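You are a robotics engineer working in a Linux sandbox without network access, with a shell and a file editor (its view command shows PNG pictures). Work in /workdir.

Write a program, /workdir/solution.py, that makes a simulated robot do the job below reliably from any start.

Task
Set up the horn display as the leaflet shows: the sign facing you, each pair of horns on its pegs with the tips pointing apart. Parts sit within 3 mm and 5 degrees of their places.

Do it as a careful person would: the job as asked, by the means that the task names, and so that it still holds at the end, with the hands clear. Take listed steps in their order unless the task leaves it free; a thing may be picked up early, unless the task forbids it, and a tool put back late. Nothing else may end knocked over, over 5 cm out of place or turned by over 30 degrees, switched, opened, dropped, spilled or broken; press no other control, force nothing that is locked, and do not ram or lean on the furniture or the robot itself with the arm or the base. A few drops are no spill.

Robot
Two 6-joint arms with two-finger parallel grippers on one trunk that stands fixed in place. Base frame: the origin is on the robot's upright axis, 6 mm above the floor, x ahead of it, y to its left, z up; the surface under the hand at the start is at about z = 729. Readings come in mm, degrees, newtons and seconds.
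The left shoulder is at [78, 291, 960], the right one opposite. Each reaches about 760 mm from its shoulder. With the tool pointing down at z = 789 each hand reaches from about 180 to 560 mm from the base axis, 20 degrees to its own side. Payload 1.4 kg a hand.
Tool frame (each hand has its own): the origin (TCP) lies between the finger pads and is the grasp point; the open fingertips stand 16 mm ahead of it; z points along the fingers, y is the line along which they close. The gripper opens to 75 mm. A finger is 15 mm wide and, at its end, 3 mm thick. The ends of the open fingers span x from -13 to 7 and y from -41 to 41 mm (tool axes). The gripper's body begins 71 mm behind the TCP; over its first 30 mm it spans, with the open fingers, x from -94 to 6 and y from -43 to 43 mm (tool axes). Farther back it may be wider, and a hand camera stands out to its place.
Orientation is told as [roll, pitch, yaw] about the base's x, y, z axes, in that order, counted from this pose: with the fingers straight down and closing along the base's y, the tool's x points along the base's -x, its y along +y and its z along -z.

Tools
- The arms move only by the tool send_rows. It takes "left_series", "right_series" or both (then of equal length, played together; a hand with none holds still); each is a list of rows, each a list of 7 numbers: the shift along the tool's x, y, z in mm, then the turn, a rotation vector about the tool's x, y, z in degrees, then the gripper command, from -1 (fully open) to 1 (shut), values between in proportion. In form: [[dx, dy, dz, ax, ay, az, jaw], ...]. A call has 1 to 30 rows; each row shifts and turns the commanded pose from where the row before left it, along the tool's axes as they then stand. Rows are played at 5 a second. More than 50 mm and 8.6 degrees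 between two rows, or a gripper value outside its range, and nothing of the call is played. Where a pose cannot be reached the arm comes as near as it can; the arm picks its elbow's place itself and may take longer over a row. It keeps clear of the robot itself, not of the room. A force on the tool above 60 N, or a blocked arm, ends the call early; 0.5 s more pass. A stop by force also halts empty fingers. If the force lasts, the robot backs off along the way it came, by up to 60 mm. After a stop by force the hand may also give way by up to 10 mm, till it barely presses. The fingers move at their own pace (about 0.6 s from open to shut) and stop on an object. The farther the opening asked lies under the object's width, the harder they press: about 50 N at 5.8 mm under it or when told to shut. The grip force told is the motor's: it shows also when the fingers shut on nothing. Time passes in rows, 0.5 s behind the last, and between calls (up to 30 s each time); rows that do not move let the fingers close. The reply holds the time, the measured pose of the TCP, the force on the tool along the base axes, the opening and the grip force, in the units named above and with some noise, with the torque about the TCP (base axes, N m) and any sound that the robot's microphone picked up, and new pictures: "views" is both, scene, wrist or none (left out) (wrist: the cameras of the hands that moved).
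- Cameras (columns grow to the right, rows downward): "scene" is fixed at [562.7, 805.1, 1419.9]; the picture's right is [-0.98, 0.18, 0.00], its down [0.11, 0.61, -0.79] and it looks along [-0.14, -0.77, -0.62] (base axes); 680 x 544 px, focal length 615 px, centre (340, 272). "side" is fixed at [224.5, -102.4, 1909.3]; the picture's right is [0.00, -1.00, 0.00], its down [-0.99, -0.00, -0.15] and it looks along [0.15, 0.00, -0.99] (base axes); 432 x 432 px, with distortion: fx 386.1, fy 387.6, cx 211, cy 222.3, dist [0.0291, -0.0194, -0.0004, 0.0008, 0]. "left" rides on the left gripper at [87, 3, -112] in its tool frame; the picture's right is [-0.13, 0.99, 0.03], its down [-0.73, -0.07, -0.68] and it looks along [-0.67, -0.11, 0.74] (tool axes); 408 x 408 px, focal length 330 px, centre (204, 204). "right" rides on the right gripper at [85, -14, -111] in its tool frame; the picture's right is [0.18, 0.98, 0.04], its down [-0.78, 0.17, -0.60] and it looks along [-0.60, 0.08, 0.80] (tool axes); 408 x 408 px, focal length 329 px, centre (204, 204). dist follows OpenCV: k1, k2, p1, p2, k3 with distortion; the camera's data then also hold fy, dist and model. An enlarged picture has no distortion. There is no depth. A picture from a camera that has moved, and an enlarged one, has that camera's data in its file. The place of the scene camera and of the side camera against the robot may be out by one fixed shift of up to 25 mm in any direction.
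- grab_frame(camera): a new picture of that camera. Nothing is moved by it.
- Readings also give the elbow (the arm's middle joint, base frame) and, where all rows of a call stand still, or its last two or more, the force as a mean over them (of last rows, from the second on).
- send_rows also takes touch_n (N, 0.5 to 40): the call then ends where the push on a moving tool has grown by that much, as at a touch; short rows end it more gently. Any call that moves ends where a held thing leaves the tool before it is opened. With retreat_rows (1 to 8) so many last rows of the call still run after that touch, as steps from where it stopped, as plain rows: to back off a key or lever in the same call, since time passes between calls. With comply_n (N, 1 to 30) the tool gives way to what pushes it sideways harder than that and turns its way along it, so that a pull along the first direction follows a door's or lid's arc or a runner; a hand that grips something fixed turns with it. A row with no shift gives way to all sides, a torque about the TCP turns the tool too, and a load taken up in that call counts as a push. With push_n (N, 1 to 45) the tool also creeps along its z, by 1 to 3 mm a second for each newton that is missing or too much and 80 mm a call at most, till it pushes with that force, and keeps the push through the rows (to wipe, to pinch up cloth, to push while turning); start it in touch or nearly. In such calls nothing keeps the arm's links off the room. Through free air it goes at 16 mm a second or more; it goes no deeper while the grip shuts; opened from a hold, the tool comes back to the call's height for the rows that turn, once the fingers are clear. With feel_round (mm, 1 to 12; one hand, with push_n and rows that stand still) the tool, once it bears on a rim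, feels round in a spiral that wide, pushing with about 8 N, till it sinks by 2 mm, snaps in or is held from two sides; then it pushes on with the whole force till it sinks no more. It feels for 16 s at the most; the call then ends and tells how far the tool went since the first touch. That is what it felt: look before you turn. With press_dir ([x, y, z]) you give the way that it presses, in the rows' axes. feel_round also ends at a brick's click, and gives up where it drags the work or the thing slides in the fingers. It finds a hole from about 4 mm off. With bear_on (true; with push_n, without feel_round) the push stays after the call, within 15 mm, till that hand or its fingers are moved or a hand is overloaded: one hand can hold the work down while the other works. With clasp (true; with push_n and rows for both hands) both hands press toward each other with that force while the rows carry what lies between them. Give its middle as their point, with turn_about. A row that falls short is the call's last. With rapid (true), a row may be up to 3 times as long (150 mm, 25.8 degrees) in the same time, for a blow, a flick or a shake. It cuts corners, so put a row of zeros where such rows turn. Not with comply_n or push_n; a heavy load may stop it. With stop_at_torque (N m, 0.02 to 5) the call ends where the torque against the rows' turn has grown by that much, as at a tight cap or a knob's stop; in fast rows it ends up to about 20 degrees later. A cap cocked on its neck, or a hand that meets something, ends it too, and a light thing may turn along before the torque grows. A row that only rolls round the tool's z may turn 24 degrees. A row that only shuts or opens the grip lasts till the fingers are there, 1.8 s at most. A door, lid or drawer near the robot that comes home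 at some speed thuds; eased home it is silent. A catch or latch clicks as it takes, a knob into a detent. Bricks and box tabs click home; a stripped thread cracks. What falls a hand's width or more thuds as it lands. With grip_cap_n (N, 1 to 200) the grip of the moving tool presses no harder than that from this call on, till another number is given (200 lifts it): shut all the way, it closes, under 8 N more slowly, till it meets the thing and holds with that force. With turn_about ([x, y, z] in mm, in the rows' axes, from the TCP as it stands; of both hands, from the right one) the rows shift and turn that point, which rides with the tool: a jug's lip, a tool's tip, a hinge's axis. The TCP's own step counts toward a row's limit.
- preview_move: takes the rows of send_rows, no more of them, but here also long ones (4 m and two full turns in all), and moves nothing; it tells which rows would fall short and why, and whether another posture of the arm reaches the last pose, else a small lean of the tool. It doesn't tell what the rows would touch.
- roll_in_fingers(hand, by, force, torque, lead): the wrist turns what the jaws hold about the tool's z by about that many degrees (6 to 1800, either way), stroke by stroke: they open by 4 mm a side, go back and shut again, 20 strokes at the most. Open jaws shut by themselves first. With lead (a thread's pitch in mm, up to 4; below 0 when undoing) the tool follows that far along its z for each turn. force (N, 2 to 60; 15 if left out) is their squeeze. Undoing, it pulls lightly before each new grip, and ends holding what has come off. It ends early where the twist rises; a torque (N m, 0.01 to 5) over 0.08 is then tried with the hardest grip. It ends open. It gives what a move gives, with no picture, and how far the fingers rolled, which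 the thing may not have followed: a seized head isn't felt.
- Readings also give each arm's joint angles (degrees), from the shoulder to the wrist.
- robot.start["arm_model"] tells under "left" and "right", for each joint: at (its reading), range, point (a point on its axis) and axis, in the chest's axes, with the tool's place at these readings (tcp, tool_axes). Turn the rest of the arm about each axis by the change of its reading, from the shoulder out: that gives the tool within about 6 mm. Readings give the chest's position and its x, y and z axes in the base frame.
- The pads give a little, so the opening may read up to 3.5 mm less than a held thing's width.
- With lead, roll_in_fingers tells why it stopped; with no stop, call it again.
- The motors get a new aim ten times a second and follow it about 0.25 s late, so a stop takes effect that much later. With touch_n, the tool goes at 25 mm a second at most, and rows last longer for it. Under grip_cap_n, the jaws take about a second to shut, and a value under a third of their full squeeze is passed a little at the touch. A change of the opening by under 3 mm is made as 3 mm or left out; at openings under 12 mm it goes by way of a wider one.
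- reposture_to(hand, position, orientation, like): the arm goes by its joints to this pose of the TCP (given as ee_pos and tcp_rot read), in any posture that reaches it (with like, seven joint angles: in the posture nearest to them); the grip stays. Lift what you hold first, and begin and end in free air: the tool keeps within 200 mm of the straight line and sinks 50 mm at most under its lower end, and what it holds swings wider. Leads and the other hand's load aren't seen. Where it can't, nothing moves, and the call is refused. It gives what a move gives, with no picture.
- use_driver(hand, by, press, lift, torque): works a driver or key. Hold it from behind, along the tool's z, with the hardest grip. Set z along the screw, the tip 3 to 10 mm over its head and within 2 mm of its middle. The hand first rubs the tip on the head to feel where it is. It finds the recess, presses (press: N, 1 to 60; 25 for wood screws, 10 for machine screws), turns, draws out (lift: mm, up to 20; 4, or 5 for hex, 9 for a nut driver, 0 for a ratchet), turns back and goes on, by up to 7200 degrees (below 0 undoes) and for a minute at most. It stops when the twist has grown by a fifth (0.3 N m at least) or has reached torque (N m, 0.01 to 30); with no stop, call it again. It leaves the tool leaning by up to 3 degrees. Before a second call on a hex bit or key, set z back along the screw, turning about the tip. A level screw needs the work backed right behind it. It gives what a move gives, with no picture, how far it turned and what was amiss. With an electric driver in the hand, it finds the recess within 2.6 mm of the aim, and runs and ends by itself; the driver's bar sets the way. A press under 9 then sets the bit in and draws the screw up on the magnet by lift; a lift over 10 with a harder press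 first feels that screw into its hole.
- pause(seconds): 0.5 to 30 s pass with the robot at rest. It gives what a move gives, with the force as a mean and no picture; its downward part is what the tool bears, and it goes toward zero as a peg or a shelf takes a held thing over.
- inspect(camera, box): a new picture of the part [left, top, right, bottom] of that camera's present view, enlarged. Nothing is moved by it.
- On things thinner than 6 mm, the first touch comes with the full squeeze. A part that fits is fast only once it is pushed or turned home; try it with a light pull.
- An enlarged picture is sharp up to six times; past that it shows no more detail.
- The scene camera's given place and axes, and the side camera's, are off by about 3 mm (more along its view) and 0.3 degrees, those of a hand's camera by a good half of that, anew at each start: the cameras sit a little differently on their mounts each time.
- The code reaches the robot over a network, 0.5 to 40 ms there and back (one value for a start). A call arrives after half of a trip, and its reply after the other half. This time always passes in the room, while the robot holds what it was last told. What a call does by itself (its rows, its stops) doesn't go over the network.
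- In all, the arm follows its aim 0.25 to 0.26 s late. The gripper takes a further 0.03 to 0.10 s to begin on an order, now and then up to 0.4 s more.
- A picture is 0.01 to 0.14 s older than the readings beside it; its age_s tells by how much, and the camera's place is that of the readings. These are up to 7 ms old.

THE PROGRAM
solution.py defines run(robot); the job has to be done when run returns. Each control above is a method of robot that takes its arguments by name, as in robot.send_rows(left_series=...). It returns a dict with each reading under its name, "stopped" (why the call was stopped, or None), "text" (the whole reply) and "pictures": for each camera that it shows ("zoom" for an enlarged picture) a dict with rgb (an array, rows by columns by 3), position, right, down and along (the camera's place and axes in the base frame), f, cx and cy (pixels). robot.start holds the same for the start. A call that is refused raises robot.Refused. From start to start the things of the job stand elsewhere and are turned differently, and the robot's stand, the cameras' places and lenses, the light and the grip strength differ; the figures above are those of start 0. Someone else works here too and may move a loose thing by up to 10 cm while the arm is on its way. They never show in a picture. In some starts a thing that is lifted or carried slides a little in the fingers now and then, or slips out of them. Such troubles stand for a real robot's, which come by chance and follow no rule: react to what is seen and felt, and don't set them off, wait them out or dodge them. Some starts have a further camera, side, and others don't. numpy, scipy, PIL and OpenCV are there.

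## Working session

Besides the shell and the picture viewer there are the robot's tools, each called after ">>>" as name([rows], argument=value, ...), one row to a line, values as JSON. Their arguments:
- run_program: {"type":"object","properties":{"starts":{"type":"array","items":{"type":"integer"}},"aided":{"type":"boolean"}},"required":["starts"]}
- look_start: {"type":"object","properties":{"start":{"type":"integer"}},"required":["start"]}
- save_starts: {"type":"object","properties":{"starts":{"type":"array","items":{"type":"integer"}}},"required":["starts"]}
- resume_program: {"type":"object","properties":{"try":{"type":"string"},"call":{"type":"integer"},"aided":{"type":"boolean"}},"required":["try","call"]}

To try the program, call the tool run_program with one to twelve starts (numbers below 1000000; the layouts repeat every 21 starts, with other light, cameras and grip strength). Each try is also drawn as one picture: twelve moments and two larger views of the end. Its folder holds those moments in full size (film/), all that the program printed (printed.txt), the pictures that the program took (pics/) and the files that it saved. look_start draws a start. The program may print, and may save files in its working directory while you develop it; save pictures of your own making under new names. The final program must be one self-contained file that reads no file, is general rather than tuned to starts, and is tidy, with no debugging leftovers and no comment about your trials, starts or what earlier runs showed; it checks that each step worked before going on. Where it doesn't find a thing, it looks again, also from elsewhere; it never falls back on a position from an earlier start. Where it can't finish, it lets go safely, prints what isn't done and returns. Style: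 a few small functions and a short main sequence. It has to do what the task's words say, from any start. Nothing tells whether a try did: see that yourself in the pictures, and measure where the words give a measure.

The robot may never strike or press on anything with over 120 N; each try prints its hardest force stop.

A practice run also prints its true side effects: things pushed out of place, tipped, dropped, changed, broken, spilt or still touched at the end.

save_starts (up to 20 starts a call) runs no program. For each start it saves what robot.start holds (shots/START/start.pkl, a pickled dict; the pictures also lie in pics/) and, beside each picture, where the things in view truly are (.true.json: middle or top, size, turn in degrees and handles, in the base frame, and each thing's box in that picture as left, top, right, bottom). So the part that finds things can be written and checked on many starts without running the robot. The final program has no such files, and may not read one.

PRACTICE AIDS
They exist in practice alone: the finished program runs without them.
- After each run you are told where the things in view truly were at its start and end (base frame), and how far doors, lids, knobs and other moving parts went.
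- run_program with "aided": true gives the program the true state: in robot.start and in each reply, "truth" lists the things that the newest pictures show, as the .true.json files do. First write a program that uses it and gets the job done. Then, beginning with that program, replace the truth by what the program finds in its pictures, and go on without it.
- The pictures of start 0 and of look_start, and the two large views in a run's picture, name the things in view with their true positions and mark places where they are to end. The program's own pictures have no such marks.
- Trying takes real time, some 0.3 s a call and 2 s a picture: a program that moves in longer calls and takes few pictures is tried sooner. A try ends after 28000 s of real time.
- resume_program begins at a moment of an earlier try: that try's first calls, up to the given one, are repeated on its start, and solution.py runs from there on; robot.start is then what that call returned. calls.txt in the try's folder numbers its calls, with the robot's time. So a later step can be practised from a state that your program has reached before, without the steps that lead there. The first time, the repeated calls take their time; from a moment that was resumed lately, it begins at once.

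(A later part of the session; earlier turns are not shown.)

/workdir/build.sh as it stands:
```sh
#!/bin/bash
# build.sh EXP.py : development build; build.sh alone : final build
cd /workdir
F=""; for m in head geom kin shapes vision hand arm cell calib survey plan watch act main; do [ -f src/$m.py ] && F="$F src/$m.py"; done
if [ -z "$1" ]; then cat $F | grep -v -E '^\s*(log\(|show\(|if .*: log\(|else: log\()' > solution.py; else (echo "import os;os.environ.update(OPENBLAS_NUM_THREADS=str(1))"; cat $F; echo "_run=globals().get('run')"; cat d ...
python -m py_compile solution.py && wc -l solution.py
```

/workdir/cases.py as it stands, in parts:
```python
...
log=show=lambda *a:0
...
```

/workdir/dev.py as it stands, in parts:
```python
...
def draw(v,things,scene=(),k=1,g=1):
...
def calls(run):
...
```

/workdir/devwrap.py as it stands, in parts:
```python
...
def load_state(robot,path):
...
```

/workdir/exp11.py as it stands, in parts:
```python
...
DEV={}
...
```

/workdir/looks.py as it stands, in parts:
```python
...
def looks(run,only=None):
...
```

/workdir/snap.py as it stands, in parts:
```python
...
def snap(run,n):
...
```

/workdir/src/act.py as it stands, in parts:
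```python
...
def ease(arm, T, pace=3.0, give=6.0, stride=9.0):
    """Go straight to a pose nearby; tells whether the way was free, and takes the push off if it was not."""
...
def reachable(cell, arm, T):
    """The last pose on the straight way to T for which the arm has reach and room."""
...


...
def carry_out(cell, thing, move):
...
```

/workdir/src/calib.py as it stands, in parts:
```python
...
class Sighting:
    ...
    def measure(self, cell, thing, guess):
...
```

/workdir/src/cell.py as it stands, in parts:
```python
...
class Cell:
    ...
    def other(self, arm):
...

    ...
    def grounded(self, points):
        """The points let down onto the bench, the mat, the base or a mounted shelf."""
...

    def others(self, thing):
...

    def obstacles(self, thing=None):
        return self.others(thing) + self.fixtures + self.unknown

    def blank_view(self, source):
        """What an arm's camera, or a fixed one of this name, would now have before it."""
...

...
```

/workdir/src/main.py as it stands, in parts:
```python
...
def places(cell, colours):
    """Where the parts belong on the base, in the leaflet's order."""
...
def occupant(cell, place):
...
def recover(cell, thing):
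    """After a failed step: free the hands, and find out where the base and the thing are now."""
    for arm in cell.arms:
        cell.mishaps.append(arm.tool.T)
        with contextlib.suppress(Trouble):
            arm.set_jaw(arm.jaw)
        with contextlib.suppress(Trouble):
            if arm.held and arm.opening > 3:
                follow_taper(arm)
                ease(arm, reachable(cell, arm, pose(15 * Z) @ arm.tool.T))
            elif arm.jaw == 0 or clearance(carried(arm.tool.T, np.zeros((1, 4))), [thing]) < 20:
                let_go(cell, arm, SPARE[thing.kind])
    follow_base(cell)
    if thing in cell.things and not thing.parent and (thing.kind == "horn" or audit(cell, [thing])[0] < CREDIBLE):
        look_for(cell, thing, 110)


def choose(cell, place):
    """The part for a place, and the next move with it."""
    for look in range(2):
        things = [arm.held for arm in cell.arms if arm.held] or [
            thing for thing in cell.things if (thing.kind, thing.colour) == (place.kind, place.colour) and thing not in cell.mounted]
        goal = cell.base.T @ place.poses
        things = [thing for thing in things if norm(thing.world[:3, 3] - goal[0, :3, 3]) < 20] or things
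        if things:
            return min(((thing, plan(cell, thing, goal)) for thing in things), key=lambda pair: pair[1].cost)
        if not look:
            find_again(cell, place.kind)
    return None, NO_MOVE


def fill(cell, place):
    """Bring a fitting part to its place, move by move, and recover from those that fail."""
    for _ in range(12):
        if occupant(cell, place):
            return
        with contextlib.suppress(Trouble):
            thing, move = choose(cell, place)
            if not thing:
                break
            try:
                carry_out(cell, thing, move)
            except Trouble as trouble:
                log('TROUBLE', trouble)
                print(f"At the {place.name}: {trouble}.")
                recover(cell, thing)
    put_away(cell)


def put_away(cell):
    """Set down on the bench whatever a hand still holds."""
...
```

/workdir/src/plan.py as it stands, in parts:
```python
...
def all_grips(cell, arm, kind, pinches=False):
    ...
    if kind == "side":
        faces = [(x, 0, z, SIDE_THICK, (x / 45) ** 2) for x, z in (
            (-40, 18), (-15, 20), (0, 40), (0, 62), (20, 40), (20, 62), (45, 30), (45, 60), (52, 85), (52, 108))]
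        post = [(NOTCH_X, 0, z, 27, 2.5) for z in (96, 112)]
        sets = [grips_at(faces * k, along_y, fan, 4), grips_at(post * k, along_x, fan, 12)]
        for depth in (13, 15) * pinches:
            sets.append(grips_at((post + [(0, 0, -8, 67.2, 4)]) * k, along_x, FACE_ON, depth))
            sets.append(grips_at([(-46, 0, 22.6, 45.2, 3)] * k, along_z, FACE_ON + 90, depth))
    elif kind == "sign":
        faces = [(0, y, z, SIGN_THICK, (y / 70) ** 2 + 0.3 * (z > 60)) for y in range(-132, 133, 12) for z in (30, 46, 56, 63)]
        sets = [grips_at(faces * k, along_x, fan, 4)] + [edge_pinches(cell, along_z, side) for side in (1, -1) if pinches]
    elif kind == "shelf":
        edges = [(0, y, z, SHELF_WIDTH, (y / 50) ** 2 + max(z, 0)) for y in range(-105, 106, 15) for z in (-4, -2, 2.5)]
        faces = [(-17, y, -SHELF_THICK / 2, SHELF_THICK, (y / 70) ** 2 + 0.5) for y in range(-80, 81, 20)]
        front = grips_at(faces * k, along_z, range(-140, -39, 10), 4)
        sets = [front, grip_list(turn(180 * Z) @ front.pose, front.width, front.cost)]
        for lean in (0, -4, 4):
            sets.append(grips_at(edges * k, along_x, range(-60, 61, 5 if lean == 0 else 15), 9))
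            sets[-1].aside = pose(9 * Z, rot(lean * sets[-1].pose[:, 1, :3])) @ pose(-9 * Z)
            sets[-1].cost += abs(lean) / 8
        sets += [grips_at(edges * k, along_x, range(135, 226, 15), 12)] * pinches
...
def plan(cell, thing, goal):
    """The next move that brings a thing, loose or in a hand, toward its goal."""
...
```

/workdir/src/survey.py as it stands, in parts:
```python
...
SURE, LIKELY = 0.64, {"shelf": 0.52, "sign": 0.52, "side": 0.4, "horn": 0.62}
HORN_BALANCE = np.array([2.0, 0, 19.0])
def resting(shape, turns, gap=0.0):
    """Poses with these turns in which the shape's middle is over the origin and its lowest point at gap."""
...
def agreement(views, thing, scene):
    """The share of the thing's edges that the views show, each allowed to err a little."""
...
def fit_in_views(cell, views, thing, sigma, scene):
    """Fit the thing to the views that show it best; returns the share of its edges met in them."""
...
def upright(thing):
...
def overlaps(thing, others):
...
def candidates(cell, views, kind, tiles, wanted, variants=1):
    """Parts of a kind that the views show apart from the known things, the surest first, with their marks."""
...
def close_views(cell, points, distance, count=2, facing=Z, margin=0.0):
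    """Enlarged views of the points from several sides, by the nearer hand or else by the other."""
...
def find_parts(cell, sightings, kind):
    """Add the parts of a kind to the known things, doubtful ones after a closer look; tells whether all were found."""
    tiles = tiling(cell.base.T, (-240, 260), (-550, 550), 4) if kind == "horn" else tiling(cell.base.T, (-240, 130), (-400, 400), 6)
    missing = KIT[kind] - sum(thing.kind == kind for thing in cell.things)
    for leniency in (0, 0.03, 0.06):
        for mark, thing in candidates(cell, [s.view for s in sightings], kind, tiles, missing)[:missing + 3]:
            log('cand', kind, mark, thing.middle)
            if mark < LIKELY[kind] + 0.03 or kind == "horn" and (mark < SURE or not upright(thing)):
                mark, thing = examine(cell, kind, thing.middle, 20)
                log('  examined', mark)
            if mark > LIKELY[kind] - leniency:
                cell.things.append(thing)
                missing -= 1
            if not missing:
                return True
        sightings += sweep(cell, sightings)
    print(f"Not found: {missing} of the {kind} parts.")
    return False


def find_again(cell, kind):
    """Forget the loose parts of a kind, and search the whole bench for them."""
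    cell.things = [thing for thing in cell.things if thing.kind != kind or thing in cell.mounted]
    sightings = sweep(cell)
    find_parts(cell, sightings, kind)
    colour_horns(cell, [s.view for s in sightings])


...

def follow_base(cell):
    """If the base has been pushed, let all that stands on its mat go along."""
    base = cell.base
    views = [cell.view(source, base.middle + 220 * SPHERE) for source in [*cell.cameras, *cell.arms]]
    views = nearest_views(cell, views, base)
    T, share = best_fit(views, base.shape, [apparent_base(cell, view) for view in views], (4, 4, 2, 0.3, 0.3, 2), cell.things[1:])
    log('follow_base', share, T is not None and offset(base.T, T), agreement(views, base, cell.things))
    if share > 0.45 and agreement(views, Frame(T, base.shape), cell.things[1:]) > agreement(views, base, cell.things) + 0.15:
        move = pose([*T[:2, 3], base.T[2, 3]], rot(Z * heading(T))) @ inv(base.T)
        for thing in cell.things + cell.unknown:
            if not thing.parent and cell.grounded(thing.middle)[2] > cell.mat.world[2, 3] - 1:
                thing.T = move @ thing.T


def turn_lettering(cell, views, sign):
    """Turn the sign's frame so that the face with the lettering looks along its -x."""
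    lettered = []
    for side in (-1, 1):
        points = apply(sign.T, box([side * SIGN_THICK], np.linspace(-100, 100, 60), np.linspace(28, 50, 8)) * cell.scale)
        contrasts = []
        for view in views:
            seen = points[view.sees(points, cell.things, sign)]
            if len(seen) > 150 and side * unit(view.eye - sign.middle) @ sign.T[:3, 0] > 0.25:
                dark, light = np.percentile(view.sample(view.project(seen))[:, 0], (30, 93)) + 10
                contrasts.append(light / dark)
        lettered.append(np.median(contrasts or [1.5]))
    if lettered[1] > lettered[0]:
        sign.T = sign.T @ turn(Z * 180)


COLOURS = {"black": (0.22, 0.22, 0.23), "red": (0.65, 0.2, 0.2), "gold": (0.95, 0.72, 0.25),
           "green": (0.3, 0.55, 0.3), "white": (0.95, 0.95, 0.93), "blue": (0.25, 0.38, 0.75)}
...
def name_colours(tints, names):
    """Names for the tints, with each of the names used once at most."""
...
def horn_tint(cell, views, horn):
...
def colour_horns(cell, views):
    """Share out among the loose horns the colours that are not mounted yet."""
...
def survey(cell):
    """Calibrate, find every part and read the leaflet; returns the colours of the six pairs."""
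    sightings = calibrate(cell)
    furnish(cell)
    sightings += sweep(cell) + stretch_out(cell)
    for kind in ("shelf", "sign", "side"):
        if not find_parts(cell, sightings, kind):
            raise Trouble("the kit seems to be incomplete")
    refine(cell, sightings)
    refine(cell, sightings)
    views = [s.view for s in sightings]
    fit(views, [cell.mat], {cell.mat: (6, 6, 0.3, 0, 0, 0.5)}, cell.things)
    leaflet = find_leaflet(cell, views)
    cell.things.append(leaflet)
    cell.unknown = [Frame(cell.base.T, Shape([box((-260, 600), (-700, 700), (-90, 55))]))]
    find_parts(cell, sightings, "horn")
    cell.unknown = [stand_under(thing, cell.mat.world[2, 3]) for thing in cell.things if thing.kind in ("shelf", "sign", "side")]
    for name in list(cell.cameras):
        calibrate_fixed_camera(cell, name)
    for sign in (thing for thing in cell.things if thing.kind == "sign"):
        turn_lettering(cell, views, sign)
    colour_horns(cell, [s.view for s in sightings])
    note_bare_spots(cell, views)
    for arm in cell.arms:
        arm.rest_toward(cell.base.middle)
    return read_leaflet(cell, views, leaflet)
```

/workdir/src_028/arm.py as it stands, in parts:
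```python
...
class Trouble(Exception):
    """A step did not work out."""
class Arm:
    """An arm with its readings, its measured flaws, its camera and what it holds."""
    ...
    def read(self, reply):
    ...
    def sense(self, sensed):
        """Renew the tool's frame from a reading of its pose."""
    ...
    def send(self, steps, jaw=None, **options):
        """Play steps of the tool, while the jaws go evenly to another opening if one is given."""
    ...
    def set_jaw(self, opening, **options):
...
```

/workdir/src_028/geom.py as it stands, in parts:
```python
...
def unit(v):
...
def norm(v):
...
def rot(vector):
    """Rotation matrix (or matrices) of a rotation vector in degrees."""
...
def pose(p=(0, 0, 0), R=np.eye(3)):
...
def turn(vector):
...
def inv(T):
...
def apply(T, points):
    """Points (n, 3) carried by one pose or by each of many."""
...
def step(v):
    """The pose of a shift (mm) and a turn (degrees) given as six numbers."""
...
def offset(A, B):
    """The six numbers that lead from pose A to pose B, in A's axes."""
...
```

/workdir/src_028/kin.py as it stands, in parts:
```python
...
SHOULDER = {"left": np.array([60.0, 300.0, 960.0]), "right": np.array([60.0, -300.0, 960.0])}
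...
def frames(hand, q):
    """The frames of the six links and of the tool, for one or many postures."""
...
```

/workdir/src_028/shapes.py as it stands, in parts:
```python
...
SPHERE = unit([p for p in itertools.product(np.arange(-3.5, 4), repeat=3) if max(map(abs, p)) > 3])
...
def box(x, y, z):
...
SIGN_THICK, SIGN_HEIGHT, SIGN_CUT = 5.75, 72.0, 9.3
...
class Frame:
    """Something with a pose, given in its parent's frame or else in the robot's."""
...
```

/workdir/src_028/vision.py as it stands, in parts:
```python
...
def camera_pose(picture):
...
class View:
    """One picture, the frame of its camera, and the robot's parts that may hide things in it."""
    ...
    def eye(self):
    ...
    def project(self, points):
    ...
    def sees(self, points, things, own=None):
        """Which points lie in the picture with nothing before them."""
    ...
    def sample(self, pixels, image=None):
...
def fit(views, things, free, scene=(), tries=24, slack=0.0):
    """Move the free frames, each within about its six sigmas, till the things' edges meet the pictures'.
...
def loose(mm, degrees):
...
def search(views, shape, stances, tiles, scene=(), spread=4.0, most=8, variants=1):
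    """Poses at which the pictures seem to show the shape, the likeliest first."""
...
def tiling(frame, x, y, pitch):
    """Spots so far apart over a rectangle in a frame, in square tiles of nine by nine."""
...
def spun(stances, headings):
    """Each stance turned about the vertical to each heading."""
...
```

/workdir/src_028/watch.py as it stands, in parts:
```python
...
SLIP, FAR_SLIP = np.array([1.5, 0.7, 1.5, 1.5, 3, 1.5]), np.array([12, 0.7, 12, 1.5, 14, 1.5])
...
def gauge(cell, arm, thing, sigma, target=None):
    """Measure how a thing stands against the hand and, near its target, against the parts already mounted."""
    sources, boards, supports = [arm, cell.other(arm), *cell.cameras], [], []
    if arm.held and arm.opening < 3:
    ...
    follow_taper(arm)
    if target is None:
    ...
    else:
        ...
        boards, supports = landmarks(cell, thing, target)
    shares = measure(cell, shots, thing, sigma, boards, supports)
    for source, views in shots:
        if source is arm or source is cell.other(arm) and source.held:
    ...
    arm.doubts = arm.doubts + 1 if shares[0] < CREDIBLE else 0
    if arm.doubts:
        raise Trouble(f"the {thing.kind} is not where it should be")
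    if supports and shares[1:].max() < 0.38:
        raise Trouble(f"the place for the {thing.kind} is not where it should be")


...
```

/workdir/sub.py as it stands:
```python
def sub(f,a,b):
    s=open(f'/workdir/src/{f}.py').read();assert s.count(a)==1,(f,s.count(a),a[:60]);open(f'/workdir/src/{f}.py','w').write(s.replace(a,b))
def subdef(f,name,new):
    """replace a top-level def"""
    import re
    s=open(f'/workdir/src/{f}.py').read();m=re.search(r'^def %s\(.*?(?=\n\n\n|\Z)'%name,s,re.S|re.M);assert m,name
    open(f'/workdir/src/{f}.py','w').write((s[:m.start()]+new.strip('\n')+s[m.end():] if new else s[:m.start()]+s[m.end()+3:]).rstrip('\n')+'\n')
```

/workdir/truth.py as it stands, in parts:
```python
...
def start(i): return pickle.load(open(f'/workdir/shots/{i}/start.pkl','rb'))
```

View /workdir/tmp/m.png

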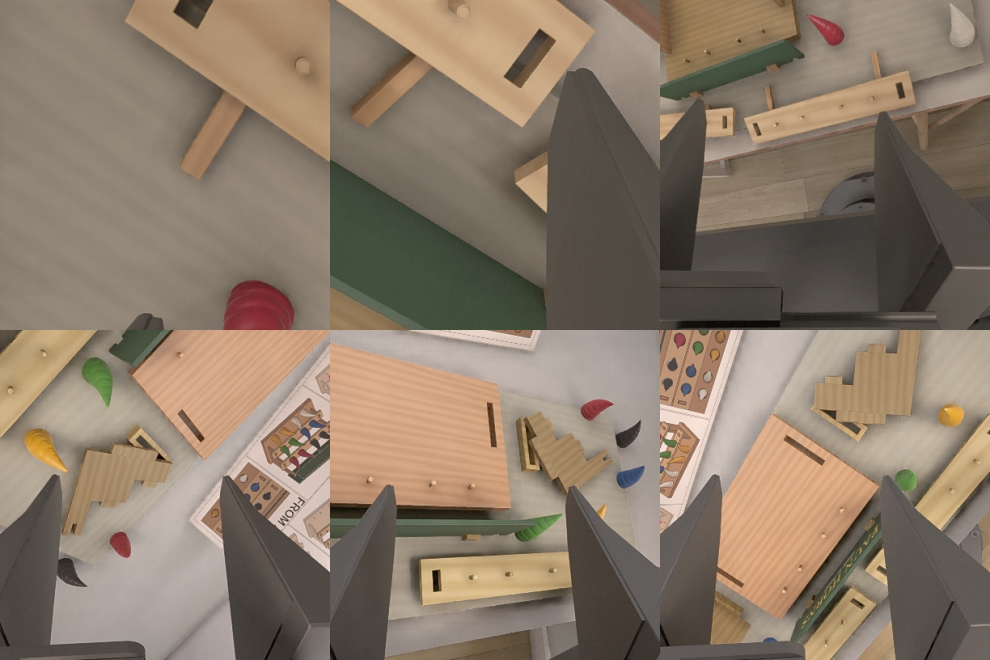

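```bash
cd /workdir && cat > tmp/b.py <<'E'
import sys;sys.argv=sys.argv[:1]
from looks import *
np.set_printoptions(precision=2,suppress=True,linewidth=160)
def stats(cell,views,sign):
    for side in (-1, 1):
        points = apply(sign.T, box([side * SIGN_THICK], np.linspace(-100, 100, 60), np.linspace(28, 50, 8)) * cell.scale);o=[];p=[]
        for view in views:
            ok=view.sees(points, cell.things, sign);seen=points[ok]
            if len(seen) > 150 and side * unit(view.eye - sign.middle) @ sign.T[:3, 0] > 0.25:
                v=view.sample(view.project(seen))[:, 0]+10.
                dark, light = np.percentile(v, (30, 93));o.append(light/dark);v=np.log(v);p.append(abs(v[16:]-v[:-16]).mean())
        print('  side',side,len(o),len(o) and (np.percentile(o,(0,50,100)),np.percentile(p,(0,50,100))))
for run in ('029_start108','029_start110','029_start113','029_start118','029_start119','029_start125','028_start105','028_start106'):
    it=calls(run);last=next(it)
    class Rb: start=last
    s=min(int(re.findall(r'state(\d+)',f)[0]) for f in glob.glob(f'/workdir/runs/{run}/state*.pkl'));cell,d=load_state(Rb,f'/workdir/runs/{run}/state{s}.pkl');views=[]
    for n,(name,k,r) in enumerate(it,1):
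        if n>s: break
        if 'left_ee_pos' in r: last=r
        if name=='inspect' and k['camera'] in SHOULDER:
            for a in cell.arms: a.read(last)
            p=r['pictures']['zoom'];a=cell.arms[k['camera']=='right'];p=dict(p,rgb=cv2.imdecode(p['rgb'],1));a.sense(camera_pose(p)@inv(a.told_mount));b=cell.blank_view(a);views.append(View(p,b.camera,b.screens))
    print(run);stats(cell,views,[t for t in cell.things if t.kind=='sign'][0])
E
python - < tmp/b.py
```

```text
029_start108
  side -1 5 (array([2.11, 2.41, 2.45]), array([0.16, 0.2 , 0.24]))
  side 1 6 (array([1.1 , 1.15, 1.17]), array([0.03, 0.03, 0.04]))
029_start110
  side -1 2 (array([2.17, 2.38, 2.59]), array([0.18, 0.22, 0.25]))
  side 1 3 (array([1.1 , 1.11, 1.14]), array([0.03, 0.03, 0.03]))
029_start113
  side -1 3 (array([1.56, 1.79, 2.24]), array([0.14, 0.17, 0.17]))
  side 1 6 (array([1.08, 1.14, 1.18]), array([0.03, 0.04, 0.06]))
029_start118
  side -1 1 (array([2.15, 2.15, 2.15]), array([0.15, 0.15, 0.15]))
  side 1 8 (array([1.07, 1.13, 1.17]), array([0.03, 0.05, 0.07]))
029_start119
  side -1 2 (array([2.45, 2.57, 2.69]), array([0.14, 0.17, 0.2 ]))
  side 1 7 (array([1.06, 1.07, 1.09]), array([0.02, 0.02, 0.03]))
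029_start125
  side -1 3 (array([1.81, 2.04, 2.2 ]), array([0.14, 0.15, 0.15]))
  side 1 6 (array([1.07, 1.08, 1.09]), array([0.02, 0.03, 0.03]))
028_start105
  side -1 0 0
  side 1 9 (array([1.05, 1.07, 1.12]), array([0.02, 0.02, 0.03]))
028_start106
  side -1 2 (array([2.22, 2.24, 2.26]), array([0.19, 0.23, 0.26]))
  side 1 8 (array([1.06, 1.08, 1.13]), array([0.02, 0.02, 0.03]))
```

```bash
cd /workdir && cat > tmp/a.py <<'E'
from sub import *
subdef('survey','examine','''
def tumbled_boards(cell, views, kind, tiles):
    """Boards in any attitude that the views may show apart from the known things, with their marks."""
    shape, turns, found = cell.shape(kind), rot(unit(np.cross(SPHERE, Z)) * np.degrees(np.arccos(SPHERE[:, 2:]))), []
    for first in range(8):
        stances = spun(resting(shape, turns[first::8], 4.0), range(0, 360, 6))
        for T in search(views, shape, stances, cell.grounded(tiles), cell.things, 10, 6, 3):
            thing = Frame(T, shape, kind=kind)
            marks = [fit_in_views(cell, views, thing, loose(size, size), cell.things) for size in (7, 3)]
            if min(norm(thing.middle - other.middle) for other in cell.things) > 15:
                found.append((marks[-1], thing))
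    return found


def tumbled_horns(cell, views, found):
    """Doubtful horns with their marks, after trying them in other attitudes."""
    for i in list(range(len(found))) * 12:
        if max(mark for mark, _ in found) < 0.72:
            change = pose(HORN_BALANCE) @ step(cell.random.normal(0, (3, 3, 3, 10, 10, 60))) @ pose(-HORN_BALANCE)
            horn = Frame(found[i][1].T @ change, cell.shape("horn"), kind="horn")
            mark = fit_in_views(cell, views, horn, (4, 4, 4, 9, 9, 20), cell.things)
            if mark > found[i][0] + 0.02 and not overlaps(horn, cell.things + [cell.mat]):
                found[i] = mark, horn
    return found


def examine(cell, kind, point, reach):
    """The likeliest part of a kind within reach of a point, and its mark, from a close look."""
    extent = reach + cell.shape(kind).radius
    fine, coarse = (tiling(pose(point), (-reach, reach), (-reach, reach), pitch) for pitch in (3, 8))
    views = close_views(cell, point + box((-extent, 0, extent), (-extent, 0, extent), [0]), min(130 + 1.6 * extent, 400), 3)
    found = candidates(cell, views, kind, fine, 1, 4)[:4] if views else []
    if kind == "horn":
        found = tumbled_horns(cell, views, found)
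    elif views and cell.mishaps:
        found += tumbled_boards(cell, views, kind, coarse)
    mark, thing = max(found, key=lambda pair: pair[0], default=(0.0, None))
    if thing and kind == "horn":
        thing.colour, = name_colours(horn_tint(cell, views, thing), list(COLOURS))
    if thing and kind == "sign":
        turn_lettering(cell, views, thing)
    return mark, thing
''')
sub('survey','''            if mark < LIKELY[kind] + 0.03 or kind == "horn" and (mark < SURE or not upright(thing)):''','''            if mark < (SURE if kind == "horn" else LIKELY[kind] + 0.03) or not upright(thing):''')
sub('survey','''            if mark > LIKELY[kind] - leniency:
                cell.things.append(thing)
''','''            elif kind == "sign":
                turn_lettering(cell, [s.view for s in sightings], thing)
            if mark > LIKELY[kind] - leniency:
                cell.things.append(thing)
''')
sub('survey','contrasts or [1.5]','contrasts or [1.42]')
sub('survey','''def follow_base(cell):''','''def find_in_hand(cell, arm):
    """Search the plane of the jaws for a held board that has slid far."""
    thing, tool = arm.held, arm.tool.T
    views = [cell.view(source, thing.middle + 1.5 * thing.shape.radius * SPHERE) for source in [*cell.cameras, *cell.arms]]
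    stances = pose(R=tool[:3, :3]) @ turn(np.outer(range(-60, 61, 3), Y)) @ thing.T
    tiles = tiling(tool @ turn(90 * X), (-60, 60), (-60, 60), 4)
    guesses = [thing.world] + search(views, thing.shape, stances, tiles, cell.others(thing), 8, 12, 3)
    trials = [Frame(inv(tool) @ T, thing.shape, Frame(tool)) for T in guesses]
    for trial in trials:
        fit(views, [trial], {trial.parent: FAR_SLIP / 2}, cell.others(thing), 12, 1.0)
    log('in hand', [round(float(agreement(views, trial, cell.others(thing))), 2) for trial in trials])
    thing.T = inv(tool) @ max(trials, key=lambda trial: agreement(views, trial, cell.others(thing))).world


def follow_base(cell):''')
sub('watch','''    shares = measure(cell, shots, thing, sigma, boards, supports)
    for source, views in shots:''','''    before, shares = thing.T, measure(cell, shots, thing, sigma, boards, supports)
    for source, views in shots:''')
sub('watch','''    if arm.doubts:
        raise''','''    if arm.doubts:
        thing.T = thing.T if thing.kind == "horn" else before
        raise''')
sub('main','''                ease(arm, reachable(cell, arm, pose(15 * Z) @ arm.tool.T))
''','''                ease(arm, reachable(cell, arm, pose(15 * Z) @ arm.tool.T))
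                if arm.doubts and arm.held.kind != "horn" and arm.held.parent is arm.tool:
                    find_in_hand(cell, arm)
''')
subdef('main','fill','''
def fill(cell, place):
    """Bring a fitting part to its place, move by move, and recover from those that fail."""
    patience = 12
    while patience > 0 and not occupant(cell, place):
        patience -= 1
        with contextlib.suppress(Trouble):
            thing, move = choose(cell, place)
            if not thing:
                break
            try:
                carry_out(cell, thing, move)
            except Trouble as trouble:
                log('TROUBLE', trouble)
                print(f"At the {place.name}: {trouble}.")
                patience -= 0 if move.arm else 3
                recover(cell, thing)
    put_away(cell)
''')
E
python - < tmp/a.py; grep -n "def attach" -A5 src/shapes.py; grep -n "def window" -A16 src/vision.py
```

```text
253:    def attach(self, parent):
254-        self.T, self.parent = step(offset(parent.world if parent else np.eye(4), self.world)), parent
40:    def window(self, points):
41-        """The box round the points that is worth enlarging: six times at most, all without points."""
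42-        low, high = 0 * self.size, self.size
43-        if points is not None:
44-            pixels = np.clip(self.project(points), 0, self.size)
45-            half = self.size * np.clip((np.ptp(pixels, axis=0) / self.size).max() + 0.06, 1 / 6, 1) / 2
46-            middle = np.clip((pixels.min(0) + pixels.max(0)) / 2, half, self.size - half)
47-            low, high = middle - half, middle + half
48-        return [round(float(edge)) for edge in (*low, *high)]
49-
50-    def sees(self, points, things, own=None):
51-        """Which points lie in the picture with nothing before them."""
52-        pixels, eye = self.project(points), self.eye
53-        seen = ((pixels > 2) & (pixels < self.size - 3)).all(1)
54-        for thing in self.screens + list(things):
55-            back = inv(thing.world)
56-            grow = -0.05 if thing is own else 2.0 if thing in self.screens else 0.3
```

```bash
cd /workdir && cat > tmp/a.py <<'E'
from sub import *
sub('survey','''            elif kind == "sign":
                turn_lettering(cell, [s.view for s in sightings], thing)
''','')
sub('survey','''    for sign in (thing for thing in cell.things if thing.kind == "sign"):
        turn_lettering(cell, views, sign)
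    colour_horns(cell, [s.view for s in sightings])
''','''    identify(cell, [s.view for s in sightings])
''')
sub('survey','''    colour_horns(cell, [s.view for s in sightings])
''','''    identify(cell, [s.view for s in sightings])
''')
subdef('survey','colour_horns','''
def identify(cell, views):
    """See which way the loose sign faces, and share out among the loose horns the colours that are not mounted yet."""
    for sign in cell.loose("sign"):
        turn_lettering(cell, views, sign)
    horns = cell.loose("horn")
    names = collections.Counter(2 * list(COLOURS)) - collections.Counter(thing.colour for thing in cell.mounted)
    for horn, colour in zip(horns, name_colours([horn_tint(cell, views, horn) for horn in horns], list(names.elements()))):
        horn.colour = colour
''')
sub('cell','''    def obstacles(self, thing=None):''','''    def loose(self, kind):
        return [thing for thing in self.things if thing.kind == kind and thing not in self.mounted]

    def obstacles(self, thing=None):''')
sub('survey','''    cell.things = [thing for thing in cell.things if thing.kind != kind or thing in cell.mounted]''','''    cell.things = [thing for thing in cell.things if thing not in cell.loose(kind)]''')
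sub('main','''        things = [arm.held for arm in cell.arms if arm.held] or [
            thing for thing in cell.things if (thing.kind, thing.colour) == (place.kind, place.colour) and thing not in cell.mounted]
''','''        things = [arm.held for arm in cell.arms if arm.held]
        things = things or [thing for thing in cell.loose(place.kind) if thing.colour == place.colour]
''')
E
python - < tmp/a.py; grep -n "colour_horns" src/*.py *.py | grep -v solution | head
cat > exp13.py <<'E'
exec_=None
E
cp exp11.py exp13.py; cat >> exp13.py <<'E'
_follow=Arm.follow
def follow(self,postures,paces):
    rng=DEV.setdefault('rng',np.random.default_rng(int(REC.start['left_ee_pos'][0]*10)))
    want=DEV.setdefault('want',[1,2,1,2,3,4][int(rng.integers(6))])
    if self.held and self.held.kind!='horn' and len(postures)>14 and DEV['k'] in (want,5) and DEV['k'] not in DEV.setdefault('done',[]) and (rng.random()<0.5 or DEV.setdefault('seen',{}).get(DEV['k']) or self.held.kind=='shelf'):
        DEV['done'].append(DEV['k']);k=int(rng.integers(3,len(postures)-3));_follow(self,postures[:k],paces[:k])
        log('INJECTED DROP',self.held.kind,offset(cell.base.T,self.held.world)[:3])
        P=frames(self.hand,postures[k-1:k+3])[-1];self.jaw=self.opening+6;self.send(offset(P[:-1],P[1:]));self.set_jaw(0)
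        raise Trouble('test drop')
    if self.held and len(postures)>14: DEV.setdefault('seen',{})[DEV['k']]=1
    _follow(self,postures,paces)
Arm.follow=follow
COUNT=5
def judge(*a): pass
E
tail -3 exp11.py; bash build.sh exp11.py
df -h /workdir | tail -1
```

```text
    _run(robot)
    if 'colours' in DEV and robot.truth: judge(robot,DEV['colours'])
COUNT=60
2584 solution.py
/dev/vda        252G   27G   55G  33% /
```

```bash
cd /workdir && cat > tmp/b.py <<'E'
import sys;sys.argv=sys.argv[:1]
from looks import *
np.set_printoptions(precision=2,suppress=True,linewidth=160)
for run,n,kind in (('029_start124',253,'side'),('029_start113',535,'sign')):
  for n,line,cell,views,point,tr in looks(run,[n]):
    far=lambda t:min([norm(x['centre']-t.middle) for x in tr if kind in x['name']] or [0])
    cell.things.remove(max(cell.loose(kind),key=far));cell.mishaps=[np.eye(4)];dev.close_views=lambda *a:views
    m,t=dev.examine(cell,kind,point,110);print(m,far(t),t.T[:3,0],[(x['yaw'],x['tilt']) for x in tr if kind in x['name']]);cell.things.append(t)
    for a in cell.arms: a.posture=a.rest;a.sense(frames(a.hand,a.rest)[-1])
    P=next(P for P in places(cell,list(COLOURS)) if not occupant(cell,P));m=plan(cell,t,cell.base.T@P.poses);print(m.how,m.cost,m.arm and m.grip.width)
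    if kind=='sign': cv2.imwrite('tmp/m.png',np.hstack([cv2.resize(draw(v,[t],cell.things,g=.7),(330,330),interpolation=cv2.INTER_AREA) for v in views]))
E
python - < tmp/b.py; bash build.sh exp13.py
```

```text
0.7092240427037039 3.799217285567025 [-0.32  0.   -0.95] [(90.0, 72), (-91.0, 0)]
hand over 7.077920466881189 8.605768243321176
0.7916311009720078 4.504405740376545 [-0.19  0.    0.98] [(63.0, 79)]
hand over 9.439022306014445 75.0
2598 solution.py
```

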